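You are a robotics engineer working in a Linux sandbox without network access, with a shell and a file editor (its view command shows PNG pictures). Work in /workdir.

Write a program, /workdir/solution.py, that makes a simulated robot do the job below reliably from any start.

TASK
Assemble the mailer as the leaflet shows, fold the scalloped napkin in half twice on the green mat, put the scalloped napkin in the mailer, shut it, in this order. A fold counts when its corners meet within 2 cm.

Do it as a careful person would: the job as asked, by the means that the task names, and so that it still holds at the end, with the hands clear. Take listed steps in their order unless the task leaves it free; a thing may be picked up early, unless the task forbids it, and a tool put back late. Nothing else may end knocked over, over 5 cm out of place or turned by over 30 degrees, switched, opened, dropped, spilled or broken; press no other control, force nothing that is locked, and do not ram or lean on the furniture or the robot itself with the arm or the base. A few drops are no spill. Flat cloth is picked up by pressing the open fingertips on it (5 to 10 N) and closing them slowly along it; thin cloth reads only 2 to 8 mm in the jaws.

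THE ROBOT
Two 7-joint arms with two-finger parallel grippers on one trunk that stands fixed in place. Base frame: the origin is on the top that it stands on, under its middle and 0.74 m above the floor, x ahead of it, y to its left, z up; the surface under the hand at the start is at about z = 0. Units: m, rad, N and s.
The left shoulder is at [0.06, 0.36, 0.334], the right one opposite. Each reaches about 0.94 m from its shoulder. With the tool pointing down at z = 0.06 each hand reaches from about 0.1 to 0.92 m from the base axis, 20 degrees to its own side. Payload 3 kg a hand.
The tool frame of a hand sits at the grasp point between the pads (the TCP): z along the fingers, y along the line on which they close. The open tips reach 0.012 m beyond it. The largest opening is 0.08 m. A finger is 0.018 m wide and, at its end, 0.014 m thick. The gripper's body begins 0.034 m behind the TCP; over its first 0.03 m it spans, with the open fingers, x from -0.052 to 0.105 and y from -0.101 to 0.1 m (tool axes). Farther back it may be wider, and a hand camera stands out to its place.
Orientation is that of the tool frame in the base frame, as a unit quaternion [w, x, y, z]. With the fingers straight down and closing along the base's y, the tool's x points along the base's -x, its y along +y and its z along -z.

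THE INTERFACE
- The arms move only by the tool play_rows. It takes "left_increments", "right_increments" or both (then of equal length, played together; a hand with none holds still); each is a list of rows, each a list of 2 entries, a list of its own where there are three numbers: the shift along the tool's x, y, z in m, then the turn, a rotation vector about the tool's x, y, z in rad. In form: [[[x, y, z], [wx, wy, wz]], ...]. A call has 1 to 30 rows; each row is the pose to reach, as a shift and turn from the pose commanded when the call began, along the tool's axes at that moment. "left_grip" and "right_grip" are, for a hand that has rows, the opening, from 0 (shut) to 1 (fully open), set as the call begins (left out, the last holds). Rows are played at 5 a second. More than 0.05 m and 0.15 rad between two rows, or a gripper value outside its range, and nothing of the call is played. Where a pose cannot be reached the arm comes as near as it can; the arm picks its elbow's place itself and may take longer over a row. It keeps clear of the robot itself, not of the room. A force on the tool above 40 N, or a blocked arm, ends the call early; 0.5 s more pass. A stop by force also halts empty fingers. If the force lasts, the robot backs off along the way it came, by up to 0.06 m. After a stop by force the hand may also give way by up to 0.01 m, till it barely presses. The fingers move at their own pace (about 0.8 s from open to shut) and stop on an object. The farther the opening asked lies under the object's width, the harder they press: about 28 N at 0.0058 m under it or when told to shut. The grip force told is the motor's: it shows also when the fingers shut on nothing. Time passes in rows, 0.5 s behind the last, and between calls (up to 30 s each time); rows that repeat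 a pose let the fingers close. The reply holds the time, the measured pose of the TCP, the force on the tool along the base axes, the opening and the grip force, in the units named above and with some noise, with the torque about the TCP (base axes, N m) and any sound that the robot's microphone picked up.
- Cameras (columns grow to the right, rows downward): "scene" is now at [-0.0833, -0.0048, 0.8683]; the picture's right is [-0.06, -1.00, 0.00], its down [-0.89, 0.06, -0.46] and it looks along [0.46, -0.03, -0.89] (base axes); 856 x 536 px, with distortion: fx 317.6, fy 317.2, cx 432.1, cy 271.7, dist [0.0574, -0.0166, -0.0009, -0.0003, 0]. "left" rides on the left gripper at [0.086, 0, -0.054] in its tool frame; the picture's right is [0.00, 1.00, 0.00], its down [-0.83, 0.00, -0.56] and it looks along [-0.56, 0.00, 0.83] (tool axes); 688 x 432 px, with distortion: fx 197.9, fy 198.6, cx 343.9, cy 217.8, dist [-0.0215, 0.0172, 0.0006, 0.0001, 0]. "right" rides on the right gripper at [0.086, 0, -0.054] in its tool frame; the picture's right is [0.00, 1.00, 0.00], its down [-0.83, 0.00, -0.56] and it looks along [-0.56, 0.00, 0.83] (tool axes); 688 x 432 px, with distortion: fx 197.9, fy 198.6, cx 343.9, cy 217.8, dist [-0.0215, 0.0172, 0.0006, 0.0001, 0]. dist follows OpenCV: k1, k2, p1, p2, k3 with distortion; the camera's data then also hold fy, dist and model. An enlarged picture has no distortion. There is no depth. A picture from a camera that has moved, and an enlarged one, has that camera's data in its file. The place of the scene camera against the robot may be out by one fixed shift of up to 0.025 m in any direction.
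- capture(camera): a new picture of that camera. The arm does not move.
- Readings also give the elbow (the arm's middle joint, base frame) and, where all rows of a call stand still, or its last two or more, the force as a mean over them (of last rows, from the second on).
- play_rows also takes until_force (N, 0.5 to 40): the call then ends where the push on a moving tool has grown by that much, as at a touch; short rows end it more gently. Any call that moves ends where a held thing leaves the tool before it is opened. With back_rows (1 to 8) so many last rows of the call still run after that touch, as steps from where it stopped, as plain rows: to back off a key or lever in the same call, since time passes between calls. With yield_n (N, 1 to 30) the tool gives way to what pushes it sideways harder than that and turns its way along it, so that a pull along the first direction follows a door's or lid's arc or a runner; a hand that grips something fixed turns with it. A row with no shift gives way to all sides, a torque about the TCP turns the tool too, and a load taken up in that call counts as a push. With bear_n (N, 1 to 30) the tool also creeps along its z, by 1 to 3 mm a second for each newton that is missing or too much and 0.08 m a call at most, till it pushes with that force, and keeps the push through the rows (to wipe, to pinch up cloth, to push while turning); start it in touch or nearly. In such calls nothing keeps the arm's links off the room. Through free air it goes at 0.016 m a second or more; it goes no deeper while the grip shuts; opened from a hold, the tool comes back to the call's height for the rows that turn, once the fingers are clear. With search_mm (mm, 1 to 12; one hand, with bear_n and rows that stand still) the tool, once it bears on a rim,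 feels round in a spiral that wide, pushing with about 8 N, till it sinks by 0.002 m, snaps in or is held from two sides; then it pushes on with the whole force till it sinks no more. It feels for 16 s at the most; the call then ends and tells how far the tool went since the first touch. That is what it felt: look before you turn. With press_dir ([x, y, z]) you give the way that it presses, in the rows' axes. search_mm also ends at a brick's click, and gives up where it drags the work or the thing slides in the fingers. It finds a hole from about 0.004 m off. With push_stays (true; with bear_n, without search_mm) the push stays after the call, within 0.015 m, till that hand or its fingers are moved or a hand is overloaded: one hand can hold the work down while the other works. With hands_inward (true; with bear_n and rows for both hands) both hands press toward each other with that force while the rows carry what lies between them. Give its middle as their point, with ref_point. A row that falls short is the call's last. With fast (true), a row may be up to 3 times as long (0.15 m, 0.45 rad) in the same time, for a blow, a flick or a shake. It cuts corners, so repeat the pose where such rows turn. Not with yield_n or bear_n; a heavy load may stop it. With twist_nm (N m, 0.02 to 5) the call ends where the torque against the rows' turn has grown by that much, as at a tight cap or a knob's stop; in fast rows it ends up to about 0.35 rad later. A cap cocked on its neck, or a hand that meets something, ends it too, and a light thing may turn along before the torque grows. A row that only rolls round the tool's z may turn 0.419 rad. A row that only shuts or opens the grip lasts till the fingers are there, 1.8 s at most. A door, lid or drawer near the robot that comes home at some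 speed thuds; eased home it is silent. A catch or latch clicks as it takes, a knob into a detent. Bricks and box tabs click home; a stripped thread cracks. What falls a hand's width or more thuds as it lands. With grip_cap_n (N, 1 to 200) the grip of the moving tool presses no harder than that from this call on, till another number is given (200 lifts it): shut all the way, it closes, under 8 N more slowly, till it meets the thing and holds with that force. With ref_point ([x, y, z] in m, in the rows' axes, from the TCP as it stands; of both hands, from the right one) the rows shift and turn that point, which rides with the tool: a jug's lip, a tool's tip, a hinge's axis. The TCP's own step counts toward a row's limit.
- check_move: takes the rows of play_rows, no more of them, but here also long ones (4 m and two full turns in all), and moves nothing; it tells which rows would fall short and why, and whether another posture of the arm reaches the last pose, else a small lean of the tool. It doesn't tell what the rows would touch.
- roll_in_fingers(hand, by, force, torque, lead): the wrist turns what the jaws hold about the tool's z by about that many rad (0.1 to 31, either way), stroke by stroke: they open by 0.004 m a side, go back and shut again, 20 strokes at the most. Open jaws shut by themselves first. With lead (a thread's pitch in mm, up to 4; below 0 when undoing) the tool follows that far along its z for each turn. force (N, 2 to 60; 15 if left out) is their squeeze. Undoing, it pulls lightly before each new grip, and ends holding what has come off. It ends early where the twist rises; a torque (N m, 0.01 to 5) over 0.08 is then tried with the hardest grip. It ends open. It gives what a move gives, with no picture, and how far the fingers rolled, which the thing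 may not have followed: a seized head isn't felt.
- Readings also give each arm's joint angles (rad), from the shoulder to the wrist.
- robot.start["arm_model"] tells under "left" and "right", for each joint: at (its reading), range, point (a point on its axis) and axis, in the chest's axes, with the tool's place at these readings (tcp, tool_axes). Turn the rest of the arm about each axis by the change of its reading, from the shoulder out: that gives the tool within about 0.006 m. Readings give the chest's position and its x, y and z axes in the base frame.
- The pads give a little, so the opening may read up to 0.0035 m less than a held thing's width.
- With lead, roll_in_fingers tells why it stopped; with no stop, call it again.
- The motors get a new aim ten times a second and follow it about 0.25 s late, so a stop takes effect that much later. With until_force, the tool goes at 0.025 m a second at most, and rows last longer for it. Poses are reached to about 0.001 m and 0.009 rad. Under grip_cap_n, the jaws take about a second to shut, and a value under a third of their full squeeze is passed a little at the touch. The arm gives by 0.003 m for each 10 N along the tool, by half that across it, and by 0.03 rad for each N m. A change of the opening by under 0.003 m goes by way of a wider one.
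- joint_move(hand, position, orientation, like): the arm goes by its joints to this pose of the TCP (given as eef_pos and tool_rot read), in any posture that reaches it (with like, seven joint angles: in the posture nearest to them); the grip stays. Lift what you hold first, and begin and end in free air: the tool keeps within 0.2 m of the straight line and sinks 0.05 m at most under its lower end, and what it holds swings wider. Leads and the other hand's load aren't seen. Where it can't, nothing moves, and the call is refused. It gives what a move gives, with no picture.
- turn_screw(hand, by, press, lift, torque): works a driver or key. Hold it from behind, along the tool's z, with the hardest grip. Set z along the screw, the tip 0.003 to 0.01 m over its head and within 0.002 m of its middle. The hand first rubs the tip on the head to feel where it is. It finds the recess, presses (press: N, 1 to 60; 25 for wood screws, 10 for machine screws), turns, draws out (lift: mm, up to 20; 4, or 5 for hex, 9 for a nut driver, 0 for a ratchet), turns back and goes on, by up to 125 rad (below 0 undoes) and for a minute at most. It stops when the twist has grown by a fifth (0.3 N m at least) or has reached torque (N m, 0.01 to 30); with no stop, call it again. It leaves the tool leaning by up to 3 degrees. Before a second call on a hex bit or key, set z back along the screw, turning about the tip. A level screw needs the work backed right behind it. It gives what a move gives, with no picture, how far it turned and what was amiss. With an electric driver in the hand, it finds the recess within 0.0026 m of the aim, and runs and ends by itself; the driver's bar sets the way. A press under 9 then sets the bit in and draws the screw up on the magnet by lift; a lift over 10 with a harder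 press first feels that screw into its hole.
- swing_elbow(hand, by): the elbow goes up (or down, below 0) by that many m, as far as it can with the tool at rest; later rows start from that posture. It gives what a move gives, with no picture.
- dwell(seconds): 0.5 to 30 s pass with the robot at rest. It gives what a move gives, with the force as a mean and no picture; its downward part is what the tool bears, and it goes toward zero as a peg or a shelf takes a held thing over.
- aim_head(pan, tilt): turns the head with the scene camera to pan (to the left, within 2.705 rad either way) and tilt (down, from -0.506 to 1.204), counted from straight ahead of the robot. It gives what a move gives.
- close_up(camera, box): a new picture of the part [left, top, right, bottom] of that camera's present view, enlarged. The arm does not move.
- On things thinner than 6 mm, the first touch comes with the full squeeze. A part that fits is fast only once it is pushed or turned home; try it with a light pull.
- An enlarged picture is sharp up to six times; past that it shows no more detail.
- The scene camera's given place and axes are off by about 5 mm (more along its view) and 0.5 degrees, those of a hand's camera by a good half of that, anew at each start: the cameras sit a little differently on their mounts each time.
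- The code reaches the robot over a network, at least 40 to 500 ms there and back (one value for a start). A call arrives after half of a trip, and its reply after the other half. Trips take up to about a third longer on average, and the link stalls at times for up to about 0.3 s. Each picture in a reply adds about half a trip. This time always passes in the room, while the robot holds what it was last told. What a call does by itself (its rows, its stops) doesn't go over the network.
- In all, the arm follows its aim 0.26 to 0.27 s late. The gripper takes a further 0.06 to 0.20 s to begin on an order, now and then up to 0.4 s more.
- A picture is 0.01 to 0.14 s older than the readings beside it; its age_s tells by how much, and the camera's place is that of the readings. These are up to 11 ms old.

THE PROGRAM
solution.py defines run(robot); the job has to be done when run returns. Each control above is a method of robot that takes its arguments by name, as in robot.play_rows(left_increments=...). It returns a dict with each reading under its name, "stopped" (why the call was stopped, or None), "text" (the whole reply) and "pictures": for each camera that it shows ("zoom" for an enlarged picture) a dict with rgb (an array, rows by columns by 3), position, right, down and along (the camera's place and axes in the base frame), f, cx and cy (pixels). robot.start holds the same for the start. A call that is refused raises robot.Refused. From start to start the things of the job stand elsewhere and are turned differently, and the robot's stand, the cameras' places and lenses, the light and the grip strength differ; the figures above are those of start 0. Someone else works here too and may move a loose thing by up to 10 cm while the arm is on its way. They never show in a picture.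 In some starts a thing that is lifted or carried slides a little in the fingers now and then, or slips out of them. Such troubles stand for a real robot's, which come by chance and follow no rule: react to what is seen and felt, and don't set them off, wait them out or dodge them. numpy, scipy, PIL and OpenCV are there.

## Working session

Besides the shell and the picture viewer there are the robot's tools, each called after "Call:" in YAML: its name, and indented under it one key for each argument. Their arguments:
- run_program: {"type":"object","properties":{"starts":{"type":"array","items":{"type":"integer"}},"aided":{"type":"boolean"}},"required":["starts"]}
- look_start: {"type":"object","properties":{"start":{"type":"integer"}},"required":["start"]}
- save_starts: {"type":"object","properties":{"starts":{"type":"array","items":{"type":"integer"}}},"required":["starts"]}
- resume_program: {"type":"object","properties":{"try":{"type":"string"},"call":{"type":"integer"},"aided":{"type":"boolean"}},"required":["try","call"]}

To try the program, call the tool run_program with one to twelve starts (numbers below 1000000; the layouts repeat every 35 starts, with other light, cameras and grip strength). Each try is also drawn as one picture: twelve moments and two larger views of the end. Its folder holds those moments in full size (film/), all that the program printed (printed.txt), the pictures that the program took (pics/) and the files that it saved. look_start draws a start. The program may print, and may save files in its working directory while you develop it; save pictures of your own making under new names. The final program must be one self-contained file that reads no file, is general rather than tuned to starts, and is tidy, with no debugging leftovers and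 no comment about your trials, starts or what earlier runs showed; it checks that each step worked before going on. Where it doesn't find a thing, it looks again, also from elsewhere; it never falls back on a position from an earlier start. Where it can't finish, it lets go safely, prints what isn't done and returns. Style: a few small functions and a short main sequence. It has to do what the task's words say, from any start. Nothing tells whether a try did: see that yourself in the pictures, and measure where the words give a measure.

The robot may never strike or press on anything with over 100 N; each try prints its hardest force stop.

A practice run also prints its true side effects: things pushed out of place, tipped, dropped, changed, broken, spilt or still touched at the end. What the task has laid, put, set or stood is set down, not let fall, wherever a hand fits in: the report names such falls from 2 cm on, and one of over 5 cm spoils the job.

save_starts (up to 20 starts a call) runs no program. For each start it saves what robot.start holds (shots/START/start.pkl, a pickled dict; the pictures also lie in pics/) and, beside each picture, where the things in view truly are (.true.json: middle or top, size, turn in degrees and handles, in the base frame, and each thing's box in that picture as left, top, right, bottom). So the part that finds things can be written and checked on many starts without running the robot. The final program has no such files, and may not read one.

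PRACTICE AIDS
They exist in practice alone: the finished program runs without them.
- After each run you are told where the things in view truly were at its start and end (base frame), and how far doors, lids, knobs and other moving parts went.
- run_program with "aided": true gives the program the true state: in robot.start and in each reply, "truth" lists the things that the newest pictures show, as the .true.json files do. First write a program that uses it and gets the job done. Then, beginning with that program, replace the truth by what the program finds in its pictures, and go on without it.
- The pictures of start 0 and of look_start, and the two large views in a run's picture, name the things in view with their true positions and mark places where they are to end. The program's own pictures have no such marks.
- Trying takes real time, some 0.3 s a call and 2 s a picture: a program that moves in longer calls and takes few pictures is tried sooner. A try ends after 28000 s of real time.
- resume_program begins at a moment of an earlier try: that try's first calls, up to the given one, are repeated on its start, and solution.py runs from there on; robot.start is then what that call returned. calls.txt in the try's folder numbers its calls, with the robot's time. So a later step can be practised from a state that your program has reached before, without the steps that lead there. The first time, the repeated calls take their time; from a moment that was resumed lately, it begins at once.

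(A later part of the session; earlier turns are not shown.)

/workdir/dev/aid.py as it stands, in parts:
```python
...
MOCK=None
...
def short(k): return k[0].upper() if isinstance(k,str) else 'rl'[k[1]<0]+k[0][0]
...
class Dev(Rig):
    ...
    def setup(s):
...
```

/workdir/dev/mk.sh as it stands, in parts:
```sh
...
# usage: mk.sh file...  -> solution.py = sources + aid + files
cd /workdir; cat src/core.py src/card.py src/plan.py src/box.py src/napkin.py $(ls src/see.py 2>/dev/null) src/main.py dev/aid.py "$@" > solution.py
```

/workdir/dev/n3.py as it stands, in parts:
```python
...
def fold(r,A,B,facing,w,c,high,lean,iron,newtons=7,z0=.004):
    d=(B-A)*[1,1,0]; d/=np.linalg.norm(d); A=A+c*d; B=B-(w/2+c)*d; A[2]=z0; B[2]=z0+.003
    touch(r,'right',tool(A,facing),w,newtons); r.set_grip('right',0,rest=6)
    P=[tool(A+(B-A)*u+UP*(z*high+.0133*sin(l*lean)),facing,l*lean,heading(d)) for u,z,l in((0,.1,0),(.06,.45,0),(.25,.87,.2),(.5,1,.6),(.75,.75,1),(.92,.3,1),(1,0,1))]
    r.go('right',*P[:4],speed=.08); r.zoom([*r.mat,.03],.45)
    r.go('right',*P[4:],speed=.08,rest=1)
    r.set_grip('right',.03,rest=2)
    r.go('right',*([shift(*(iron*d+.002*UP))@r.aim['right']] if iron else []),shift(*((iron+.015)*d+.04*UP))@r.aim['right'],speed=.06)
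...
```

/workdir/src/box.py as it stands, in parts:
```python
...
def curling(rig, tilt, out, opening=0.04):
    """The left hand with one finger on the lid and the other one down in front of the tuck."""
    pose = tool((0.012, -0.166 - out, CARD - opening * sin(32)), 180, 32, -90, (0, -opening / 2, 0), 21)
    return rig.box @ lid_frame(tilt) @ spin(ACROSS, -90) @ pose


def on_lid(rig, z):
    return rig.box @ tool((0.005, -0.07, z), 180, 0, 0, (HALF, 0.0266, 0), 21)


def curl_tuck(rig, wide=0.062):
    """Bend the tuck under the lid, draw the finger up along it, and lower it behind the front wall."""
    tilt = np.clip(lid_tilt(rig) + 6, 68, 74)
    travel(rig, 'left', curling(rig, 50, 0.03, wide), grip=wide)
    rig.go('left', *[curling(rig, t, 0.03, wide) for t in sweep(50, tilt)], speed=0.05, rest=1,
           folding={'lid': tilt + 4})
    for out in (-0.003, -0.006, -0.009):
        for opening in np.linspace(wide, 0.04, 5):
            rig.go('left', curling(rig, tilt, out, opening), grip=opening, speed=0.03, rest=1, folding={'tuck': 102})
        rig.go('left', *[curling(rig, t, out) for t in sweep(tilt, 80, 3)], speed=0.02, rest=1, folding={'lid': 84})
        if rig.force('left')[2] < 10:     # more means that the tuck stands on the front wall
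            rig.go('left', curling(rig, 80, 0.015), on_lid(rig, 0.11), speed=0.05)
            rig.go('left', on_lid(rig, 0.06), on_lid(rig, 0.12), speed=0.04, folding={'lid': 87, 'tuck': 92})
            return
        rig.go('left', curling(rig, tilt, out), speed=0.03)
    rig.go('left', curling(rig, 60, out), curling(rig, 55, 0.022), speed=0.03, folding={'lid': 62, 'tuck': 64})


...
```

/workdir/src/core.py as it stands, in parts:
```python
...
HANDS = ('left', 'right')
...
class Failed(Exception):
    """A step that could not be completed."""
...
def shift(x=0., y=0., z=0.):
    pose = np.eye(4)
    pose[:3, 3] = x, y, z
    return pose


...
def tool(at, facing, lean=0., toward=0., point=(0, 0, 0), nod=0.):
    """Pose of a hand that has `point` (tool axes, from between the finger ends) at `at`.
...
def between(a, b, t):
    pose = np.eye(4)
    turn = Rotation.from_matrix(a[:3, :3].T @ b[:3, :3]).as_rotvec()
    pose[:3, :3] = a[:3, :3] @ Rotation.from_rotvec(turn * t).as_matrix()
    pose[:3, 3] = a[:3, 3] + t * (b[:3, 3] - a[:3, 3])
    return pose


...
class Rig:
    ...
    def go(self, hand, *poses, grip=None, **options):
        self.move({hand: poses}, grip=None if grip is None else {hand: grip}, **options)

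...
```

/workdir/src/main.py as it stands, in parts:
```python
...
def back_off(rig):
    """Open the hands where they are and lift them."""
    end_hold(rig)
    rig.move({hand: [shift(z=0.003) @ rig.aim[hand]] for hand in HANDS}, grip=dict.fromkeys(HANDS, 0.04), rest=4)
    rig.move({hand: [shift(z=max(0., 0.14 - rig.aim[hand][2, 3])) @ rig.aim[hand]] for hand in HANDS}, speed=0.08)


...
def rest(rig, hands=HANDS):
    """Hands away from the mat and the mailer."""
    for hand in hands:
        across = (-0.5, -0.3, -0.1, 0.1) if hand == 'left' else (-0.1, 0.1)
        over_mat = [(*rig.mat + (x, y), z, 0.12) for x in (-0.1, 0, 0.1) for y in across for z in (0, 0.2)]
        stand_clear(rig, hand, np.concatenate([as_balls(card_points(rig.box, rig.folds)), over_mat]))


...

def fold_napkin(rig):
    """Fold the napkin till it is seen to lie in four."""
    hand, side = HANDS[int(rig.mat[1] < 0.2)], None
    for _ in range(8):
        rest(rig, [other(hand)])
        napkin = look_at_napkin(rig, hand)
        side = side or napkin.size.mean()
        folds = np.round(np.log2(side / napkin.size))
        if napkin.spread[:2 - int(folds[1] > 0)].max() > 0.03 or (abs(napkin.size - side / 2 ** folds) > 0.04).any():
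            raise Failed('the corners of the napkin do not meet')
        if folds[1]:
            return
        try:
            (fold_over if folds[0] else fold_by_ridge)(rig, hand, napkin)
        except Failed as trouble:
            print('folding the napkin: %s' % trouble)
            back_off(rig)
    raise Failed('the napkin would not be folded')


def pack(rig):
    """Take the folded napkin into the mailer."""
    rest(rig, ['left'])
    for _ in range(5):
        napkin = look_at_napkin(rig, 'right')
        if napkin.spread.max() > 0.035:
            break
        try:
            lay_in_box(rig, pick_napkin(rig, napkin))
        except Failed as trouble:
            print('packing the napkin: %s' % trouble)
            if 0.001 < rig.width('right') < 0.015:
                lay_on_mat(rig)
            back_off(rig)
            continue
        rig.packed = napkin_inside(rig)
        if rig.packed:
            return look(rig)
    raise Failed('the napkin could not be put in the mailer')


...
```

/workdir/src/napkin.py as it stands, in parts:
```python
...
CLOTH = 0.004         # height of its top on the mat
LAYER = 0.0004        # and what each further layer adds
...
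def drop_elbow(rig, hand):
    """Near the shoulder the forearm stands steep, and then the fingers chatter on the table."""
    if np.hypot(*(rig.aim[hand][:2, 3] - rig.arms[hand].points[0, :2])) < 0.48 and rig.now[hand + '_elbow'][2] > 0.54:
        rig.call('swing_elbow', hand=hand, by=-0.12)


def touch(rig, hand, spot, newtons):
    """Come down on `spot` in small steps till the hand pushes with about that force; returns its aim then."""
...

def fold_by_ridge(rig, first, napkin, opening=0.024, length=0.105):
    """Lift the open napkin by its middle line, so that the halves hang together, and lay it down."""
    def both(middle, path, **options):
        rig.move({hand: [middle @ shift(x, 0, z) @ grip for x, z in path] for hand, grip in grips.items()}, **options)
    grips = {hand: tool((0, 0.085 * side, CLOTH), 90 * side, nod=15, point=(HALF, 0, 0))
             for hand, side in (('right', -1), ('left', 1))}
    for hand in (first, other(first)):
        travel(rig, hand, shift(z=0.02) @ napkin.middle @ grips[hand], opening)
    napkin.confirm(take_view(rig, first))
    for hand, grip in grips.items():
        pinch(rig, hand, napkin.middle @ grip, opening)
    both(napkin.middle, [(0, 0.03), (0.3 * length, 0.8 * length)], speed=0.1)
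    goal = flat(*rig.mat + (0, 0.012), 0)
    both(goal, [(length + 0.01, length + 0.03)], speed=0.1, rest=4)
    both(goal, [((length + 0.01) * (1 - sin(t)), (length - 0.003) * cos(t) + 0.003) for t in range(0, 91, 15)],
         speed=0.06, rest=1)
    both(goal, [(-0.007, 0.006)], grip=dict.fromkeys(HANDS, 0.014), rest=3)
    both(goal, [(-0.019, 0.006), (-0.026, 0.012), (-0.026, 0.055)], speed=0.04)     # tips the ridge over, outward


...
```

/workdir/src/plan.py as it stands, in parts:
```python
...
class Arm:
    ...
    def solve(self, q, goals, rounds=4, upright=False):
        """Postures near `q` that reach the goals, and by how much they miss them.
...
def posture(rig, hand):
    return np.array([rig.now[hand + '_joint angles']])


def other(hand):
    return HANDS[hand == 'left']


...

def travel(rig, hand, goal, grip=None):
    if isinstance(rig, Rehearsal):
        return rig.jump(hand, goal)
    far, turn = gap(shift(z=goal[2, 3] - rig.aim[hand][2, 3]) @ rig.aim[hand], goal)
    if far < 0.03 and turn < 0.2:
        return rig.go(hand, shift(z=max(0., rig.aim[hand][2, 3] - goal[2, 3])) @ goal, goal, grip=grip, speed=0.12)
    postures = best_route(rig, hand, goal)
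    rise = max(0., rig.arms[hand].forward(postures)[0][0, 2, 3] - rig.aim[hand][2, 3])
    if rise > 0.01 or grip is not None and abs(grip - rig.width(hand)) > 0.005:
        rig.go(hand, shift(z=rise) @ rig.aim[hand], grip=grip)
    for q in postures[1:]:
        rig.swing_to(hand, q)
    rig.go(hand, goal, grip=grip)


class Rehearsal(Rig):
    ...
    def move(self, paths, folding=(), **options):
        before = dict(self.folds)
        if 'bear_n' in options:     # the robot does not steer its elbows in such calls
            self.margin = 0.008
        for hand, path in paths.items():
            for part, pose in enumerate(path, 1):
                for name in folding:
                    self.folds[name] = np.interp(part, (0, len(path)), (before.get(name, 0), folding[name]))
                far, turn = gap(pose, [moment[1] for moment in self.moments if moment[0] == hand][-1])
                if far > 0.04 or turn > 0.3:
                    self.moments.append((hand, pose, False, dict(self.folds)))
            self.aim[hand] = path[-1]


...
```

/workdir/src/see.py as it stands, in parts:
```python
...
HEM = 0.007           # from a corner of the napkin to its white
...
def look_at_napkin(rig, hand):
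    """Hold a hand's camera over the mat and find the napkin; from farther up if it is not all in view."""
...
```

```bash
cd /workdir; grep -n "^def \|^class " src/see.py; sed -n '/^class Napkin/,$p' src/see.py; cat dev/aid.py; cat dev/c4.py dev/c2.py
```

```text
8:def camera_doubt():
13:def nudge(twist):
19:class View:
73:def take_view(rig, camera, points=None):
94:def panel_map():
102:def rim_points():
116:def carried_by(crease):
127:def cast(eye, rays, poses, names=NAMES):
140:def visible_rim(view, poses, names):
166:def edge_offsets(view, pixels, normal, step, against):
184:def find_edges(view, poses, reach, names=NAMES):
197:def locked(rig, crease):
204:class Sighting:
247:def search_place(views, box, folds, far, turn):
263:def search_crease(views, box, folds, crease, within):
282:def refold(rig, views, seen, creases):
296:def sight(rig, views, creases):
309:def take_views(rig):
321:def look(rig, creases=(), elsewhere=True):
357:def from_above(view, images, middle, half, z, step):
365:def densest(view, image, side):
372:def see_table(rig, view):
385:def align_scene(rig, scene, close):
392:def patch(mask, worth, mend=1):
400:class Napkin:
440:def look_at_napkin(rig, hand):
450:def napkin_inside(rig):
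class Napkin:
    """The napkin as it lies near `middle`; its frame is at its far right corner, with y along its far edge."""

    def __init__(self, view, middle):
        cells, pink, wood, free = from_above(view, (view.pink, view.wood, view.free), middle, 0.26, CLOTH, 0.001)
        on_mat = abs(cells - middle).max(2) < MAT - 0.006
        white = (abs(pink) < 0.2) & (wood < 0.5) & (free > 0.5) & (cells[..., 0] < middle[0] + MAT)
        hem = (pink > 0.2) & (on_mat | (cv2.dilate(pink, np.ones((5, 5))) > 0.65))
        cloth = cv2.erode(np.uint8(patch(white | hem, on_mat, 5)), np.ones((GLOW, GLOW))) > 0
        self.whole = cloth.sum() > 5000 and free[cv2.dilate(np.uint8(cloth), np.ones((13, 13))) > 0].min() > 0.5
        if not self.whole:
            return
        self.near, (self.inside, around) = middle, (
            change(np.uint8(cloth), np.ones((27, 27))) > 0 for change in (cv2.erode, cv2.dilate))
        self.outside = (abs(cells - middle).max(2) < MAT - 0.02) & ~around
        points, face = cells[cloth], cells[patch(white & cloth, on_mat)]
        yaw = (cv2.minAreaRect(np.float32(1000 * points))[2] + 45) % 90 - 45
        diagonals = np.array([(cos(yaw + by), sin(yaw + by)) for by in (-45, 45)]).T
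        corners, top = points[np.argmax(points @ diagonals, 0)], face[np.argmax(face @ diagonals, 0)]
        self.frame = flat(*corners[0], heading(corners[1] - corners[0]) - 90)
        self.points = (points - corners[0]) @ self.frame[:2, :2]
        self.size, self.spread = np.ptp(self.points, axis=0), np.linalg.norm(corners - top, axis=1) - HEM
        self.lag = np.diff(corners - top, axis=0)[0] @ self.frame[:2, 0]     # of the top layer's left corner
        x, y = (self.points - self.points.mean(0))[abs(self.points[:, 0] / self.size[0] + 0.5) < 0.4].T
        self.middle = flat(*points.mean(0), heading(self.frame[:, 0]) + np.degrees(np.polyfit(x, y, 1)[0]) / 2)

    def edge(self, side, inset):
        """A frame on its left (`side` 1) or right edge, `inset` from the far one."""
        across = side * self.points[abs(self.points[:, 0] + inset) < 0.01, 1]
        return self.frame @ shift(-inset, side * across.max())

    def confirm(self, view):
        """Make sure that it still lies as it was seen."""
        pink, free = from_above(view, (view.pink, view.free), self.near, 0.26, CLOTH, 0.001)[1:]
        wrong = (free > 0.5) & np.where(pink < -0.2, self.inside, self.outside)
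        print('c%d' % wrong.sum(), end=' ')  # dev
        if wrong.sum() > 600:
            raise Failed('the napkin has been moved')


def look_at_napkin(rig, hand):
    """Hold a hand's camera over the mat and find the napkin; from farther up if it is not all in view."""
    for x, y, height in ((0, 0, 0.2), (0.02, 0, 0.28), (-0.04, -0.06, 0.3)):
        travel(rig, hand, tool((*rig.mat + (x, y), height), 180))
        napkin = Napkin(take_view(rig, hand), rig.mat)
        if napkin.whole:
            return napkin
    raise Failed('the napkin is not to be seen')


def napkin_inside(rig):
    """Whether the right hand, held over the open mailer, sees the white of the napkin on its floor."""
    view = take_view(rig, 'right')
    pixels = view.project(apply(rig.box, np.mgrid[-0.07:0.07:29j, -0.06:0.06:25j, 0.006:0.006:1j].T[0]))[0]
    free, white = (view.sample(image, pixels) for image in (view.free, view.free & (abs(view.pink) < 0.2)))
    print('white %.2f of %.2f' % (white.sum() / (free.sum() + 1), free.mean()), end=' ')  # dev
    return white.sum() > 0.3 * free.sum()


# ---------------------------------------------------------------- dev aids
import pickle,sys,time
np.set_printoptions(precision=3,suppress=True,linewidth=200)
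MOCK=None
NAME={'front':'front wall','back':'back wall','lid':'lid','tuck':'tuck flap'}
for _s,_n in((1,'right'),(-1,'left')):
    for _k,_v in(('front ear','front ear'),('back ear','back ear'),('outer','outer wall'),('top','wall top'),('inner','inner wall'),('wing','lid wing')): NAME[_k,_s]=_n+' '+_v
def short(k): return k[0].upper() if isinstance(k,str) else 'rl'[k[1]<0]+k[0][0]
def log(*a): print(*a) if MOCK else open('log.txt','a').write(' '.join(map(str,a))+'\n')
def caller():
    f=sys._getframe(2)
    while f.f_code.co_name in('send','move','go','set_grip','press','call','grasp','swing_to','travel','jog','_c'): f=f.f_back
    return '%s:%d'%(f.f_code.co_name,f.f_lineno-f.f_code.co_firstlineno)
class Dev(Rig):
    spare=[0]; errs=False
    def __init__(s,robot):
        s.T={}; s.n=0; s.looks=0; s.shown={}; s.stops=[]; s.note(robot.start); Rig.__init__(s,robot); s.cams=dict(robot.start.get('pictures') or {})
        s.shots=[]
    def note(s,r):
        for t in r.get('truth') or []: s.T[t['name']]=dict(t,n=s.n)
    def call(s,name,**k):
        s.n+=1; r=Rig.call(s,name,**k); s.note(r); s.cams.update(r.get('pictures') or {})
        if MOCK: return r
        extra=[l for l in r.get('text','').split('\n') if l and not l.startswith(('clock','left_','right_','chest','head','stops so far','picture','left joints','right joints'))]
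        if r.get('stopped'): s.stops.append('#%d %s'%(s.n,caller()))
        if name not in('capture','close_up'):
            b=[s.arms[h].balls(posture(s,h)) for h in HANDS]; g=apart(b[0][:,8:],b[1][:,:19])[0]; g=min(g,apart(b[0][:,8:19],b[1][:,19:])[0])
            if g<.025: extra.insert(0,'gap%.0f'%(1000*g))
            if s.errs:
              for h in HANDS:
                rows=k.get(h+'_increments'); want=apply(s.aim[h],rows[-1][0]) if rows else vec(*k['position']) if k.get('hand')==h else None
                if want is not None: extra.insert(0,'e'+h[0]+str(np.round(1000*(s.pose(h)[:3,3]-want),1).tolist()).replace(' ',''))
            log('#%d %.0fs'%(s.n,s.now['clock']),caller(),s.changes(),*['%s%s w%.1f'%(h[0].upper(),str(np.round(s.force(h)).astype(int).tolist()).replace(' ',''),1000*s.width(h)) for h in HANDS if np.linalg.norm(s.force(h))>1.5 or h+'_grip' in k],' | '.join(extra)[:150])
        return r
    def changes(s):
        m=s.T.get('mailer'); out=''
        if m:
            cur={'M':(*np.round(np.array(m['centre'])*1000).astype(int).tolist(),int(m['yaw'])%360,m.get('tilt'))}
            cur.update({short(k):int(round(s.T['mailer '+v]['now'])) for k,v in NAME.items() if 'mailer '+v in s.T})
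            for k,v in cur.items():
                if (s.shown.get(k)!=v if k=='M' else abs(s.shown.get(k,0)-v)>1): out+=' %s=%s'%(k,str(v).replace(' ','')); s.shown[k]=v
        return out
    def force(s,hand):
        f=sys._getframe(1)
        if MOCK and f.f_code.co_name=='squeeze': return (3 if hand=='left' else -3)*f.f_locals['place'][:3,:3]@f.f_locals['outward']
        return Rig.force(s,hand)
    def snap(s,c='scene'): return s.call('capture',camera=c)['pictures'][c]
    def zoom(s,points,c='scene'):
        cam=s.cams.get(c) or s.snap(c)
        P=np.array(points)-cam['position']; z=P@cam['along']; x,y=P@cam['right']/z,P@cam['down']/z; g=1+.05*(x*x+y*y); u=np.c_[cam['cx']+cam['f']*x*g,cam['cy']+cam['f']*y*g]
        H,W=cam['rgb'].shape[:2]
        return s.call('close_up',camera=c,box=[int(x) for x in np.clip(np.r_[u.min(0)-22,u.max(0)+22],0,(W,H,W,H))])['pictures']['zoom']
    def true_state(s,since=-1):
        folds={k:s.T['mailer '+v]['now'] for k,v in NAME.items() if s.T.get('mailer '+v,{'n':-2})['n']>=since}
        m=s.T['mailer']; box=flat(*m['centre'][:2],m['yaw']); P=panel_poses(np.eye(4),{**s.folds,**folds}); A=[(0,0)]; B=[m['centre'][:2]]
        for k in folds:
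            t=s.T['mailer '+NAME[k]]; par,cr,way,_=PANELS[k]
            if t['n']>=m['n'] and (par=='base' or k in(('top',1),('top',-1),('inner',1),('inner',-1),'lid','tuck') and abs(t['pivot'][2]-.002)<.0011): A.append(cr); B.append(t['pivot'][:2])
        A,B=np.array(A,float),np.array(B); a,b=A-A.mean(0),B-B.mean(0)
        if len(A)>2:
            yaw=m['yaw']+np.clip(wrap(np.degrees(np.arctan2((a[:,0]*b[:,1]-a[:,1]*b[:,0]).sum(),(a*b).sum()))-m['yaw']),-.5,.5); box=flat(*m['centre'][:2],yaw)
        return box,folds
    def setup(s):
        if 'green mat' not in s.T or 'mailer leaflet' not in s.T or 'mailer' not in s.T: s.snap()
        s.mat=vec(*s.T['green mat']['top'][:2]); l=s.T.get('mailer leaflet',{'centre':[s.mat[0]+.265,s.mat[1]-.02]})['centre']; s.leaflet=(l[0]-.097,l[1]-.215)
        s.box,f=s.true_state(); s.folds.update(f)
        if MOCK:
            def extra(m,w,h,b):
                P=as_balls(card_points(s.box,s.folds,.06))
                if len(P) and not w.startswith(('slide_box','crease_back','raise_back')): m.log(w,h[0]+' card',apart(b[:13],P)+.01)
            MOCK.extra=extra
RESCUE=False; LONG=False
_take_view=take_view
def take_view(rig,camera,points=None):
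    if MOCK: return
    v=_take_view(rig,camera,points); p=dict(rig.cams['zoom' if points is not None else camera]); p['rgb']=cv2.imencode('.jpg',p['rgb'],[1,96])[1]
    rig.shots.append((camera,p,{k:x for k,x in rig.now.items() if k not in('pictures','truth')})); return v
_sight=sight
def sight(rig,views,creases):
    rig.last=s=_sight(rig,views,creases); return s
_look=look
def look(rig,creases=(),elsewhere=True):
    if isinstance(rig,Rehearsal): return
    if MOCK: MOCK.t+=1.8; return
    n=rig.n+1; rig.shots=[]; rig.looks+=1; t=time.process_time()
    before=dict(guess=(rig.box,dict(rig.folds)),seen=dict(rig.seen),skew=rig.skew.copy(),sure=rig.sure,clicked=set(rig.clicked),holder=rig.holder,mat=rig.mat,step=rig.step,where=sys._getframe(1).f_code.co_name,n=n,arm={k:rig.robot.start[k] for k in START0})
    try: _look(rig,creases,elsewhere); err=None
    except Failed as e: err=e
    box,folds=rig.true_state(n); pickle.dump(dict(before,shots=rig.shots,truth=(box,folds),T=rig.T),open('look%03d.pkl'%rig.looks,'wb'))
    e=np.linalg.inv(box)@rig.box; s=rig.last; far=np.hypot(*e[:2,3])
    bad={short(k):(round(v),round(rig.folds[k])) for k,v in folds.items() if abs(rig.folds[k]-v)>(9 if k[0] not in('top','inner') else 30)}
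    log('   look %d pics %d err %.1f,%.1f,%.1f share %.2f doubt %.1f moved %.0f cpu %.1f'%(rig.looks,len(rig.shots),*1000*e[:2,3],heading(e[:,0]),s.share,1000*s.doubt,1000*gap(before['guess'][0],box)[0],time.process_time()-t),str(bad or '').replace(' ','').replace("'",''),err or '',rig.changes())
    if RESCUE and rig.looks>4 and (err or far>.008 or any(abs(a-b)>20 for a,b in bad.values())):
        print('RESCUE%d'%rig.looks,end=' '); rig.box=box; rig.folds.update(folds); rig.seen=dict(rig.folds)
    elif err: raise err
def corners(rig,tag):
    if MOCK: return
    if rig.T['scalloped napkin']['n']<rig.n-1: rig.snap()
    C=np.array(rig.T['scalloped napkin']['own_corners'])
    print('#%d'%rig.n,tag,str(np.round((C-[*rig.mat,0])*1000).astype(int).tolist()).replace(' ',''),'span %.0f'%(1000*np.linalg.norm(C[:,None]-C,axis=2).max()))
    return C
_look_at_napkin=look_at_napkin
def look_at_napkin(rig,hand):
    if MOCK:
        travel(rig,hand,tool((*rig.mat,.2),180)); rig.nl=k=getattr(rig,'nl',-1)+1; n=Napkin.__new__(Napkin); n.size=vec(*[(.245,.245),(.122,.245),(.125,.13)][min(k,2)]); n.spread=np.zeros(2); n.lag=0; n.confirm=lambda v:0
        n.frame=flat(*rig.mat+((.118,-.123),(.098,-.12),(.1,-.135))[min(k,2)],0); n.middle=flat(*rig.mat,0); n.points=np.array([(-x,y) for x in np.arange(0,n.size[0],.005) for y in(0,n.size[1])]); return n
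    rig.shots=[]
    try: n=_look_at_napkin(rig,hand)
    finally: pickle.dump(dict(shots=rig.shots,T=rig.T,skew=rig.skew,mat=rig.mat,middle=rig.mat,arm={k:rig.robot.start[k] for k in START0}),open('nap%03d.pkl'%rig.n,'wb'))
    C=np.array(rig.T['scalloped napkin']['own_corners'])[:,:2]; L=1000*(C-n.frame[:2,3])@n.frame[:2,:2]; f=lambda v:str(np.round(v).astype(int).tolist()).replace(' ','')
    print('#%d size%s spread%s lag%.0f yaw%.0f'%(rig.n,f(1000*n.size),f(1000*n.spread),1000*n.lag,heading(n.frame[:,0])),f(L) if LONG or np.ptp(L,axis=0).max()<100 else '','span %.0f'%np.linalg.norm(L[:,None]-L,axis=2).max(),end=' '); return n
_napkin_inside=napkin_inside
def napkin_inside(rig):
    if MOCK: return True
    rig.shots=[]; ok=_napkin_inside(rig); pickle.dump(dict(shots=rig.shots,T=rig.T,skew=rig.skew,mat=rig.mat,box=rig.box,arm={k:rig.robot.start[k] for k in START0}),open('nap%03d.pkl'%rig.n,'wb')); return ok
_smooth=smooth
def smooth(rig,hand,spot):
    if not MOCK: rig.snap(hand); corners(rig,'R')
    _smooth(rig,hand,spot)
_gather=gather
def gather(rig,hand,*a):
    k=len(rig.stops); w=_gather(rig,hand,*a)
    if MOCK: rig.now[hand+'_gripper_width']=MOCK.w[hand]=.003; return .003
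    print('%s%sw%.1f'%(hand[0],'!'*(len(rig.stops)-k),1000*w),end=' '); return w
_survey=survey
def survey(rig):
    if MOCK:
        rig.setup(); rig.go('left',shift(-.04,0,.05)@rig.aim['left']); t=apply(rig.box,(0,.03,0))
        for hand,sides in(('right',((260,240,280),(110,130,90))),('left',((200,180,220),(50,70,30)))):
            stand_clear(rig,other(hand),np.array([(*t[:2],z,.2) for z in(.1,.3,.5)]))
            for facings in sides: go_to_view(rig,hand,t,facings)
        return
    _survey(rig); m=rig.T['green mat']['top']; l=rig.T['mailer leaflet']['centre']
    print('mat err',1000*(rig.mat-m[:2]),'leaflet',1000*(vec(*rig.leaflet)-(l[0]-.097,l[1]-.215)),'skew',1000*rig.skew[0,:3],'%.0fs'%rig.now['clock'])
_travel=travel
def travel(rig,hand,goal,grip=None):
    rig.spare=1; _travel(rig,hand,goal,grip)
    if not isinstance(rig,Rehearsal) and rig.spare<0.012: (print if MOCK else log)('     route spare %s %.3f'%(hand,rig.spare),sys._getframe(1).f_code.co_name,goal[:3,3])
_best_place=best_place
def best_place(rig,ways,yaws):
    way,grip,path=_best_place(rig,ways,yaws); (print if MOCK else log)('==',rig.step,way.__defaults__[0],np.array(rig.spare),grip,[(*np.round(t[:2,3]-[0,rig.mat[1]],2).tolist(),round(heading(t[:,0])%360)) for t in path[-1:]]); return way,grip,path
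_achieve=achieve
def achieve(rig,what,done,step,yaws,*variants):
    rig.step=step.__name__; tries=[]
    def counted(r,*a):
        if not isinstance(r,Rehearsal): tries.append(r.n); log('-- %s%s at call %d'%(rig.step,a,r.n))
        return step(r,*a)
    try: _achieve(rig,what,done,counted,yaws,*variants)
    finally:
        if not MOCK: print(rig.step[:12]+str(tries).replace(' ',''),end=' ')
    rig.step='pack'
def guarded(f):
    def g(robot):
        r=Dev(robot); r.step=''
        try: f(r)
        except Failed as e: print('\nFAILED',e)
        print('stops',*r.stops)
    return g
START0=('arm_model','chest position')
_curl=curl_tuck
def curl_tuck(rig):
    if isinstance(rig,Rehearsal) or getattr(rig,'missed',0) or (int(rig.mat[1]*1000)%3 and not MOCK): return _curl(rig)
    rig.missed=1; print('MISS',end=' ')
    travel(rig,'left',on_lid(rig,.16),grip=.04); rig.go('left',on_lid(rig,.06),on_lid(rig,.12),speed=.04,folding={'lid':87,'tuck':55 if MOCK else 92})
@guarded
def run(r):
    survey(r); assemble(r); print(); r.step='clear'; clear_mat(r); fold_napkin(r); pack(r); corners(r,'packed'); shut(r)
    if not MOCK: print(r.changes(),'%.0fs'%r.now['clock'])
@guarded
def run(r):
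    survey(r); assemble(r); print(); r.step='clear'; clear_mat(r); fold_napkin(r); pack(r); corners(r,'packed'); shut(r)
    if not MOCK: print(r.changes(),'%.0fs'%r.now['clock'])
```

```bash
cd /workdir; cat /tmp/tk.sh; for s in 140 141 145 148; do echo == $s; grep "curl_tuck" runs/073_start$s/log.txt | head -14 | cut -c1-130; done
```

```text
awk '/-- shut_lid/{p=1} p' runs/$1/log.txt | grep -v "take_view\|:[0-9]*  $" | sed 's/ w[0-9.]*//g; s/curl_tuck/ct/; s/lower_lid/ll/; s/^#\([0-9]*\) [0-9]*s/\1/' | cut -c1-${2:-110}
== 140
#618 979s curl_tuck:3  L[0,0,0] w40.2 
#619 982s curl_tuck:3  
#620 983s curl_tuck:3  L[0,-1,0] w40.2 
#621 988s curl_tuck:3  M=(403,-239,2,281,0) L=86 T=52 
#631 998s curl_tuck:3  L[1,0,1] w61.6 
#632 1000s curl_tuck:4  M=(393,-240,2,281,0) L=69 rw=87 lw=87 
#633 1002s curl_tuck:8  M=(404,-237,2,281,0) L=71 T=91 L[-4,-1,2] w62.4 R[3,1,0] w39.9 
#634 1003s curl_tuck:8  M=(404,-238,2,281,0) T=94 L[-2,0,0] w56.9 R[2,0,2] w39.9 
#635 1004s curl_tuck:8  M=(403,-238,2,281,0) L[-4,-1,0] w51.2 R[3,0,0] w39.9 
#636 1005s curl_tuck:8  M=(404,-238,2,281,0) L[-3,-1,1] w45.9 R[2,1,0] w39.9 
#637 1006s curl_tuck:8  T=98 L[-3,-1,1] w41.0 R[2,1,0] w39.9 
#638 1009s curl_tuck:9  L=82 T=93 L[-4,0,1] w40.6 R[3,0,0] w39.9 
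#639 1011s curl_tuck:11  M=(402,-238,2,281,0) T=90 
#640 1015s curl_tuck:12  M=(403,-238,2,281,0) L=87 
== 141
#554 1018s curl_tuck:3  L[0,0,0] w62.2 
#555 1021s curl_tuck:3  R[0,1,-1] w39.9 gap23
#556 1022s curl_tuck:3  L[0,0,1] w62.2 gap25
#557 1024s curl_tuck:4  M=(403,-263,2,280,0) L=68 L[0,-1,1] w62.3 
#558 1027s curl_tuck:8  M=(408,-262,2,279,0) T=102 L[-3,-1,1] w62.7 R[3,1,0] w39.9 
#559 1028s curl_tuck:8  M=(407,-262,2,279,0) T=107 L[-1,0,0] w57.7 
#560 1029s curl_tuck:8  M=(404,-263,2,279,0) T=113 L[-1,1,0] w52.1 
#561 1030s curl_tuck:8  M=(402,-263,2,279,0) T=122 L[0,0,0] w46.4 
#562 1032s curl_tuck:8  M=(400,-264,2,280,0) L=66 T=125 L[1,-1,4] w43.3 
#563 1034s curl_tuck:9  L=78 L[0,-1,4] w42.1 
#564 1037s curl_tuck:11  M=(348,-271,2,280,0) L=59 T=121 L[0,0,2] w43.1 
#565 1040s curl_tuck:12  M=(372,-268,2,280,0) L=83 T=92 
== 145
#571 971s curl_tuck:3  L[0,0,-1] w62.3 hardest press of base, trunk or arm so far: 73 N
#572 974s curl_tuck:3  hardest press of base, trunk or arm so far: 73 N
#573 974s curl_tuck:3  L[2,1,0] w62.3 hardest press of base, trunk or arm so far: 73 N
#574 977s curl_tuck:4  M=(399,-188,2,280,0) L=69 L[1,0,1] w62.3 hardest press of base, trunk or arm so far: 73 N
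#575 979s curl_tuck:8  M=(406,-188,2,280,0) L=71 T=96 L[-2,-1,1] w62.4 R[2,0,0] w40.0 hardest press of base, trunk or arm so far: 
#576 980s curl_tuck:8  M=(405,-188,2,280,0) T=99 L[-2,-1,2] w57.2 R[1,1,0] w40.0 hardest press of base, trunk or arm so far: 73 N
#577 982s curl_tuck:8  M=(404,-187,2,280,0) T=102 L[-1,-1,2] w52.2 hardest press of base, trunk or arm so far: 73 N
#578 983s curl_tuck:8  M=(402,-187,2,280,0) T=108 L[-2,0,1] w47.1 hardest press of base, trunk or arm so far: 73 N
#579 984s curl_tuck:8  M=(398,-188,2,280,0) L=69 T=118 L[-1,-1,0] w41.4 hardest press of base, trunk or arm so far: 73 N
#580 987s curl_tuck:9  M=(402,-187,2,280,0) L=81 T=112 L[1,0,2] w41.4 hardest press of base, trunk or arm so far: 73 N
#581 989s curl_tuck:11  M=(376,-192,2,281,0) L=74 T=66 hardest press of base, trunk or arm so far: 73 N
#582 993s curl_tuck:12  M=(378,-192,2,281,0) L=86 T=54 hardest press of base, trunk or arm so far: 73 N
#598 1014s curl_tuck:3  L[-1,0,0] w62.3 gap24 | hardest press of base, trunk or arm so far: 73 N
#599 1017s curl_tuck:4  hardest press of base, trunk or arm so far: 73 N
== 148
#592 956s curl_tuck:3  L[-1,0,0] w40.0 R[1,-1,1] w40.0 
#593 958s curl_tuck:3  
#594 959s curl_tuck:3  L[0,0,0] w40.0 
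#595 964s curl_tuck:3  M=(405,-152,2,279,0) L=81 T=50 
#605 974s curl_tuck:3  L[0,1,0] w61.9 
#606 976s curl_tuck:4  M=(393,-154,2,280,0) L=68 rw=87 lw=87 
#607 978s curl_tuck:8  M=(406,-151,2,279,0) L=71 T=91 L[-4,0,1] w62.4 R[2,2,0] w40.0 
#608 979s curl_tuck:8  M=(405,-151,2,279,0) T=93 L[-2,0,1] w56.8 R[2,1,0] w40.0 
#609 980s curl_tuck:8  L[-2,0,0] w51.3 R[3,0,-1] w40.0 
#610 981s curl_tuck:8  L[-3,0,1] w45.7 R[2,1,0] w40.0 
#611 982s curl_tuck:8  L[-2,-1,1] w40.1 R[3,0,0] w40.0 
#612 985s curl_tuck:9  M=(406,-152,2,279,0) L=82 L[-4,-1,2] w40.0 R[4,1,0] w40.0 
#613 987s curl_tuck:11  M=(404,-151,2,279,0) T=91 
#614 991s curl_tuck:12  M=(405,-151,2,279,0) L=87 
```

```bash
cd /workdir; ls runs | sed 's/_start.*//' | uniq -c | tail -9; for d in runs/07[123]_start*; do echo -n "${d#runs/} "; grep -o "spread\[[^]]*\]\( lag-*[0-9]*\)\?\|span [0-9]*\|packed\| R \[" $d/printed.txt | tr '\n' ' ' | sed 's/spread//g; s/span //g'; echo; done
```

```text
     12 067
     12 068
     12 069
     12 070
     12 071
     12 072
     12 073
      1 074
      1 075
071_start0 [2,1] [1,2] [5,10] [6,9] [7,0] 
071_start1 [3,3] [17,23] [2,0] [8,0] [1,2] 
071_start10 [2,1] [1,5] [8,6] [2,6] [2,-2] 
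071_start2 [3,3] [2,2] [12,6] [12,7] [9,3] 
071_start20 [3,3] [3,2] [2,1] [28,11] [28,12] [22,6] 
071_start22 [2,1] [2,5] [6,5] [6,5] [2,3] 
071_start27 [3,3] [2,2] [9,11] [10,13] [9,6] 
071_start4 [1,0] [0,0] [8,12] [7,13] [10,5] 
071_start5 [3,2] [2,5] [11,9] [11,10] [12,2] 
071_start6 [3,2] [2,1] [8,4] [7,7] [3,2] 
071_start7 [3,4] [7,8] [20,-3] [19,-3] [15,-2] 
071_start8 [2,2] [1,4] [21,1] [19,-1] [1,2] 
072_start108 [5,3] 348 [4,7] 251  R [ 17 [6,6] 10 [7,6] 10 packed 11 
072_start109 [1,1] 348 [1,1] 245  R [ 19 [3,7] 12 [3,6] 12 packed 13 
072_start111 [2,1] 348 [1,3] 245  R [ 10 [1,3] 10 [1,2] 10 packed 7 
072_start116 [3,3] 348 [4,6] 252  R [ 18 [3,-3] 13 [3,-3] 13 packed 16 
072_start118 [2,2] 348 [5,12] 245  R [ 42 [2,-1] 21 [2,-4] 21 packed 20 
072_start119 [2,1] 348 [2,2] 246  R [ 21 [8,10] 10 [8,10] 10 packed 17 
072_start125 [2,1] 348 [1,1] 245  R [ 18 [8,14] 14 [8,12] 14 packed 15 
072_start127 
072_start129 [3,2] 348 [2,4] 247  R [ 20 [4,7] 13 [3,7] 13 packed 14 
072_start131 [1,1] 348 [2,10] 248  R [ 23 [2,0] 24 [1,-1] 24 packed 25 
072_start138 [2,2] 349 [2,2] 245  R [ 19 [8,10] 10 [8,11] 10 packed 17 
072_start139 [3,2] 349 [2,7] 252  R [ 15 [3,0] 10 [3,-1] 10 packed 12 
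073_start140 [2,2] lag-1 349 [2,4] lag-3 248  R [ 37 [2,-2] lag-3 35 [2,-1] lag-2 35 packed 14 
073_start141 [3,3] lag-1 348 [2,4] lag4 245  R [ 32 [11,11] lag10 14 [11,12] lag10 14 packed 29 
073_start142 [3,2] lag0 349 [2,4] lag2 244  R [ 15 [4,11] lag9 12 [5,11] lag11 12 packed 14 
073_start145 [1,1] lag-2 348 [1,3] lag5 245  R [ 10 [1,5] lag6 14 [1,8] lag8 14 packed 17 
073_start147 [2,1] lag-1 348 [1,1] lag0 245  R [ 13 [2,6] lag8 11 [2,6] lag5 11 packed 8 
073_start148 [1,1] lag0 348 [1,5] lag1 250  R [ 15 [1,0] lag-0 9 [1,-2] lag-0 9 packed 7 
073_start149 [3,2] lag-3 349 [2,2] lag2 245  R [ 15 [3,4] lag5 16 [4,7] lag7 16 packed 17 
073_start150 [2,1] lag-1 348 [2,13] lag14 250  R [ 41 [15,-2] lag10 21 [16,-2] lag11 21 packed 23 
073_start152 [2,2] lag0 348 [0,2] lag3 245  R [ 27 [3,5] lag2 15 [3,8] lag4 15 packed 8 
073_start155 [2,0] lag-4 349 [2,4] lag-3 251  R [ 24 [8,2] lag1 11 [9,-3] lag-2 11 packed 13 
073_start162 [5,4] lag-3 349 [11,9] lag-8 250  R [ 18 [4,1] lag-2 17 [3,0] lag-0 17 packed 12 
073_start166 [2,1] lag-3 348 [2,5] lag2 245  R [ 25 [9,0] lag4 16 [11,-1] lag5 16 packed 16 
```

```bash
cd /workdir; mkdir -p src_073 && cp src/*.py src_073/; python3 - <<'E'
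import re
def sub(f,a,b):
    s=open(f).read(); assert s.count(a)==1,(f,a,s.count(a)); open(f,'w').write(s.replace(a,b))
# 1 curl
sub('src/box.py','''    for out in (-0.003, -0.006, -0.009):
        for opening in np.linspace(wide, 0.04, 5):
            rig.go('left', curling(rig, tilt, out, opening), grip=opening, speed=0.03, rest=1, folding={'tuck': 102})
''','''    for opening, out in np.linspace((wide, 0.006), (0.04, 0.004), 5):
        rig.go('left', curling(rig, tilt, out, opening), grip=opening, speed=0.03, rest=1, folding={'tuck': 80})
    for out in (-0.002, -0.005, -0.008):
        rig.go('left', curling(rig, tilt, out), speed=0.02, rest=1, folding={'tuck': 102})
''')
sub('src/box.py',"rig.go('left', curling(rig, 80, 0.015), on_lid(rig, 0.11), speed=0.05)","rig.go('left', curling(rig, 80, 0.015), on_lid(rig, 0.11), speed=0.05, grip=0.046)")
sub('src/box.py',"rig.go('left', on_lid(rig, 0.06), on_lid(rig, 0.12), speed=0.04, folding={'lid': 87, 'tuck': 92})","rig.go('left', on_lid(rig, 0.06), on_lid(rig, 0.12), grip=0.04, speed=0.04, folding={'lid': 87, 'tuck': 92})")
# 3 plan
sub('src/plan.py',"                if far > 0.04 or turn > 0.3:\n","                if max(far / 0.04, turn / 0.3) > (0.35 if part == len(path) else 1):\n")
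sub('src/plan.py',"def travel(rig, hand, goal, grip=None):",'''def straight_ahead(rig, hand, goal):
    """Whether the arm can follow a straight line to `goal` without nearing a joint's limit or swinging round."""
    arm, q = rig.arms[hand], posture(rig, hand)
    for t in np.linspace(0.2, 1, 5):
        q = arm.solve(q, between(rig.aim[hand], goal, t)[None])[0]
    return abs(q - posture(rig, hand)).max() < 0.6 and np.minimum(q - arm.low, arm.high - q).min() > 0.1


def travel(rig, hand, goal, grip=None):''')
sub('src/plan.py',"    if far < 0.03 and turn < 0.2:\n","    if far < 0.03 and turn < 0.2 and straight_ahead(rig, hand, goal):\n")
# 2 napkin
sub('src/see.py',"        self.lag = np.diff(","        self.holds, self.short = top - 0.025 * diagonals.T, corners - top - (HEM + 0.001) * diagonals.T\n        self.lag = np.diff(")
sub('src/napkin.py',"def fold_by_ridge(",'''def draw_out(rig, hand, napkin, corner, layers):
    """Slide a corner of the top layer out to the one under it, with the shut fingers."""
    spot = tool((*napkin.holds[corner], CLOTH + (layers - 1) * LAYER), 180)
    travel(rig, hand, shift(z=0.02) @ spot, 0)
    drop_elbow(rig, hand)
    rig.go(hand, shift(z=0.008) @ spot, speed=0.05)
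    rig.go(hand, shift(*napkin.short[corner]) @ touch(rig, hand, spot, 3), speed=0.015, rest=1)
    rig.go(hand, shift(z=0.04) @ rig.aim[hand], speed=0.05)


def fold_by_ridge(''')
s=open('src/main.py').read()
a=s.index('def fold_napkin'); b=s.index('def pack')
s=s[:a]+'''def fold_napkin(rig):
    """Fold the napkin till it is seen to lie in four, and set its corners right after each fold."""
    hand, side, touch_ups = HANDS[int(rig.mat[1] < 0.2)], None, [0, 3, 2]
    for _ in range(13):
        rest(rig, [other(hand)])
        napkin = look_at_napkin(rig, hand)
        side = side or napkin.size.mean()
        misfit = abs(napkin.size - side / np.array([(1, 1), (2, 1), (2, 2)])).max(1)
        folds = misfit.argmin()
        spread = napkin.spread[:3 - folds]
        if misfit[folds] > 0.04 or spread.max() > (0.045 if touch_ups[folds] else 0.022):
            raise Failed('the corners of the napkin do not meet')
        try:
            if spread.max() > 0.007 and touch_ups[folds]:
                touch_ups[folds] -= 1
                draw_out(rig, hand, napkin, spread.argmax(), 2 ** folds)
            elif folds == 2:
                return
            else:
                (fold_by_ridge, fold_over)[folds](rig, hand, napkin)
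        except Failed as trouble:
            print('folding the napkin: %s' % trouble)
            back_off(rig)
    raise Failed('the napkin would not be folded')


'''+s[b:]
open('src/main.py','w').write(s)
E
grep -n "^HEM\|^GLOW" src/*.py; ls dev; cat dev/mk.sh; cat dev/ta.sh; grep -l "fold_napkin" dev/*.py
```

```text
src/see.py:353:GLOW = 9              # mm by which it looks larger than it is
src/see.py:354:HEM = 0.007           # from a corner of the napkin to its white
aid.py
aid_old.py
box_ok_051.py
c1.py
c2.py
c3.py
c4.py
e1.py
e2.py
e3.py
e4.py
e5.py
e6.py
e7.py
e8.py
ed.py
explore.py
f.sh
f1.py
f2.py
f3.py
f4.py
f5.py
f6.py
f7.py
f8.py
g1.py
gait_ok.py
geo.py
lib.py
m.py
mk.sh
mock.py
n1.py
n10.py
n11.py
n12.py
n13.py
n14.py
n15.py
n16.py
n17.py
n2.py
n3.py
n4.py
n5.py
n6.py
n7.py
n8.py
n9.py
napkin_old.py
nc.py
ne.py
nv.py
nw.py
p.sh
place.py
t.py
ta.sh
ve.py
ve2.py
vl.py
#!/bin/bash
# usage: mk.sh file...  -> solution.py = sources + aid + files
cd /workdir; cat src/core.py src/card.py src/plan.py src/box.py src/napkin.py $(ls src/see.py 2>/dev/null) src/main.py dev/aid.py "$@" > solution.py
#!/bin/bash
# all layouts on the mock -> /tmp/mock/N.txt
mkdir -p /tmp/mock; cp /workdir/solution.py /tmp/mock/solution.py; cd /tmp/mock
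sed "s#sys.path\[:0\]=\['/workdir',#sys.path[:0]=['/tmp/mock',#" /workdir/dev/t.py > t.py
export OMP_NUM_THREADS=1 OPENBLAS_NUM_THREADS=1
echo ${@:-$(seq 0 34)} | tr ' ' '\n' | xargs -P2 -I{} sh -c 'python3 t.py -v {} > {}.txt 2>&1'
dev/c2.py
dev/c4.py
dev/n15.py
dev/n16.py
dev/n17.py
```

```bash
cd /workdir; cat dev/n17.py; cat > dev/n18.py <<'E'
TIPPING=[(-0.019, 0.006), (-0.026, 0.012), (-0.026, 0.055)]
_draw=draw_out
def draw_out(rig,hand,n,c,layers):
    print('\n DRAW%d%s'%(c,np.round(1000*n.short[c]).astype(int).tolist()),end=' '); _draw(rig,hand,n,c,layers)
_lan=look_at_napkin
def look_at_napkin(rig,hand):
    n=_lan(rig,hand)
    if not MOCK:
        C=1000*np.array(rig.T['scalloped napkin']['own_corners'])[:,:2]; D=np.linalg.norm(C[:,None]-C,axis=2)+999*np.eye(4)
        if 100<D[D<900].max()<300: print('pairs',np.round(D.min(1)[np.argsort(C[:,1])][[0,3]]).astype(int).tolist(),end=' ')
    return n
@guarded
def run(r):
    global TIPPING
    r.setup()
    k=int(r.mat[1]*1000+r.mat[0]*1000)%3
    if k: TIPPING=[(-0.022-.004*k, 0.004), (-0.029-.004*k, 0.011), (-0.029-.004*k, 0.055)]
    print('k',k); fold_napkin(r)
E
python3 - <<'E'
s=open('/workdir/dev/aid.py').read()
s=s.replace("n.lag=0;","n.lag=0; n.short=np.zeros((2,2))+.005; n.holds=rig.mat+np.array([(.07,-.1),(.07,.1)]);")
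open('/workdir/dev/aid.py','w').write(s)
E
dev/mk.sh dev/c2.py; time dev/ta.sh 6 22; tail -n 12 /tmp/mock/6.txt /tmp/mock/22.txt | cut -c1-200
```

```text
def rel(r,tag,pic=None):
    if MOCK: return
    if pic: r.snap(pic)
    t=r.T['scalloped napkin']
    if t['n']<r.n: r.snap(); t=r.T['scalloped napkin']
    C=1000*np.array(t['own_corners']); f=lambda v:str(np.round(v).astype(int).tolist()).replace(' ','')
    if tag=='0': r.C0=C[1:3].mean(0)*(1,1,0)
    print(tag+f(C-r.C0)+'%.0f'%np.linalg.norm(C[:,None]-C,axis=2).max(),end='\n' if tag in'0RE' else ' ')
def fold_over(rig, hand, napkin):
    edge = napkin.edge(1, INSET); rel(rig,'0')
    span = gap(edge, napkin.edge(-1, INSET))[0]
    reach = scoop(rig, hand, edge, 2, 0.046, (0.00205, 0.005)); rel(rig,'G',hand)
    end = span - reach + 0.001
    def at(along, z, lean=0, inset=INSET):
        return edge @ tool((INSET - inset + 0.004 * (along - reach) / (end - reach), -along, z + THICK * sin(lean)), 180, lean, 270)
    path=((0, .009, 0), (.06, .025, 0), (.25, .048, 6), (.5, .056, 16), (.75, .044, 26), (.92, .02, 30), (1, .002, 30))
    if rig.v%2: path=((0, .009, 0), (.03, .028, 0), (.16, .055, 4), (.5, .07, 14), (.8, .053, 24), (.95, .025, 30), (1, .002, 30))
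    rig.go(hand, *[at(reach + t * (end - reach), CLOTH * (1 + t) + z, lean) for t, z, lean in path], speed=0.08, rest=1); rel(rig,'L',hand)
    rig.go(hand, at(end + 0.008, 0.012, 20), at(end + 0.016, 0.012, 5), grip=0.04, rest=3, speed=0.03, rate=0.4)
    rig.go(hand, shift(z=0.035) @ rig.aim[hand], speed=0.06); rel(rig,'R',hand)
    if rig.v//2==0:
        stroke = [at(span - short, z, 0, 0.012) for short, z in ((.055, .035), (.055, .0095), (.03, .0085), (.004, .008), (.004, .0045), (.004, .03))]
        rig.go(hand, stroke[0], grip=0); rig.go(hand, *stroke[1:-1], speed=0.04, rest=4); rig.go(hand, stroke[-1], speed=0.05)
    else:
        for inset in ((.015,),(.05,.015))[rig.v//2-1]:
            def pin(w,z): return edge @ tool((INSET-inset,-(span-.05),z),180,2.5,90,(0,-w/2,0))
            rig.go(hand,pin(0,.035),grip=0); rig.go(hand,pin(0,.009),speed=.05); rig.go(hand,pin(0,.004),speed=.02,rest=1)
            for w in np.arange(.012,.061,.012): rig.go(hand,pin(w,.004),grip=w,rest=1)
            rig.go(hand,pin(.06,.035),speed=.05)
    rel(rig,'E',hand)
def transfer(r,kind):
    n=look_at_napkin(r,'right'); print('T%d'%kind,end=' '); rel(r,'0')
    length=pick_napkin(r,n); way=vec(0,-1,0)
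    spot=shift(*r.mat+(.02,.03))@tool((0,0,.016),180,nod=8)
    r.go('right',shift(*length*way+.165*UP)@spot@spin(UP,-40),speed=.2,rest=1); r.go('right',shift(*length*way+.165*UP)@spot,speed=.2,rest=1)
    if kind==0:
        r.go('right',shift(*length*way+(length+.015)*UP)@spot,speed=.06,rest=2); lay(r,{'right':spot},way,length,.022,.02)
    else:
        wide=length+.032
        r.go('right',shift(*wide*way+(length+.035)*UP)@spot,speed=.08,rest=2)
        r.go('right',*[shift(*wide*a*way+((length+.032)*b+.003)*UP)@spot for a,b in((.8,.88),(.5,.62),(.2,.28),(.06,.05),(0,0))],speed=.06,rest=1)
        r.go('right',shift(*.003*UP-.01*way)@r.aim['right'],grip=.02,rest=3); r.go('right',shift(z=.05)@r.aim['right'],speed=.06)
    rel(r,'R','right')
KEY={133:0,114:1,70:2,181:3,87:4,216:5,137:0,179:1,204:2,84:3,118:4,273:5}
@guarded
def run(r):
    r.setup(); yaw=r.T['mailer']['yaw']%360; r.v=KEY[min(KEY,key=lambda k:abs(k-yaw))]; print('v',r.v)
    fold_napkin(r); rest(r,['left'])
    for i in range(2): transfer(r,(r.v+i)%2)
    r.call('aim_head',pan=0,tilt=-.5); r.snap()
==> /tmp/mock/6.txt <==
== clear 0.078 [-0.068  0.04   0.039] ('right', -1) [(0.46, -0.53, 230)]
== shut_lid (66, 52) [-0.283  0.021  0.043] ('left', -1) [(0.34, -0.29, 270)]
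-- shut_lid(66, 52) at call 453
stops
6 [0.32 0.08] 1090s 479 calls 26
!28 place_blank>carry_blank>squeeze l pole -0.003 [ 0.15 -0.15  0.01] q[ 1.7  0.6 -0.2  2.3  0.3  0.3  0.7]
!30 place_blank>carry_blank l pole -0.014 [ 0.14 -0.15  0.04] q[ 1.7  0.5 -0.2  2.3  0.3  0.4  0.7]
!34 place_blank>approach>travel>travel l pole -0.014 [ 0.14 -0.15  0.1 ] q[ 1.8  0.3 -0.3  2.3  0.2  0.5  0.8]
!102 make_room>move_box>take_front_wall l pole -0.000 [ 0.29 -0.2   0.05] q[ 1.8  0.7 -0.6  2.   0.2  0.5  1.7]
!107 make_room>move_box>take_front_wall>grasp>set_grip l pole -0.017 [ 0.3  -0.21  0.03] q[ 1.8  0.8 -0.6  2.   0.4  0.5  1.6]
!108 make_room>move_box>slide_box l pole -0.018 [ 0.3  -0.21  0.03] q[ 1.9  0.8 -0.6  2.   0.4  0.5  1.6]
!344 fold_napkin>fold_by_ridge>both l reach -0.033 [0.42 0.17 0.14] q[-0.7  0.7  1.3  2.3  2.4 -0.6 -3.6]

==> /tmp/mock/22.txt <==
== clear 0.078 [-0.046  0.04   0.067] ('left', -1) [(0.49, -0.53, 250)]
== shut_lid (62, 45) [-0.166  0.031  0.117] ('left', -1) [(0.37, -0.38, 280)]
-- shut_lid(62, 45) at call 459
stops
22 [0.37 0.28] 1101s 485 calls 26
!190 close_side arms -0.005 [0.32 0.01 0.05] q[ 0.8  0.3  0.1  2.6  0.7  0.2 -0.2]
!191 close_side arms -0.036 [ 0.31 -0.    0.05] q[ 1.2  0.3 -0.2  2.6  0.3  0.3  0.2]
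!192 close_side>set_grip arms -0.032 [0.32 0.   0.05] q[ 1.2  0.3 -0.2  2.6  0.3  0.3  0.2]
!193 close_side arms -0.032 [0.32 0.   0.05] q[ 1.2  0.3 -0.2  2.6  0.3  0.3  0.2]
!194 close_side arms -0.027 [0.32 0.   0.06] q[ 1.2  0.3 -0.2  2.6  0.3  0.3  0.2]
!213 close_side>travel>travel r rightwall -0.025 [ 0.35 -0.31  0.02] q[-0.9  0.5  1.   2.9  0.9 -0.  -0.9]
!215 close_side r rightwall -0.023 [ 0.35 -0.3   0.02] q[-0.9  0.5  1.   2.9  1.  -0.1 -0.9]
real	1m35.394s
user	2m56.900s
sys	0m3.258s
```

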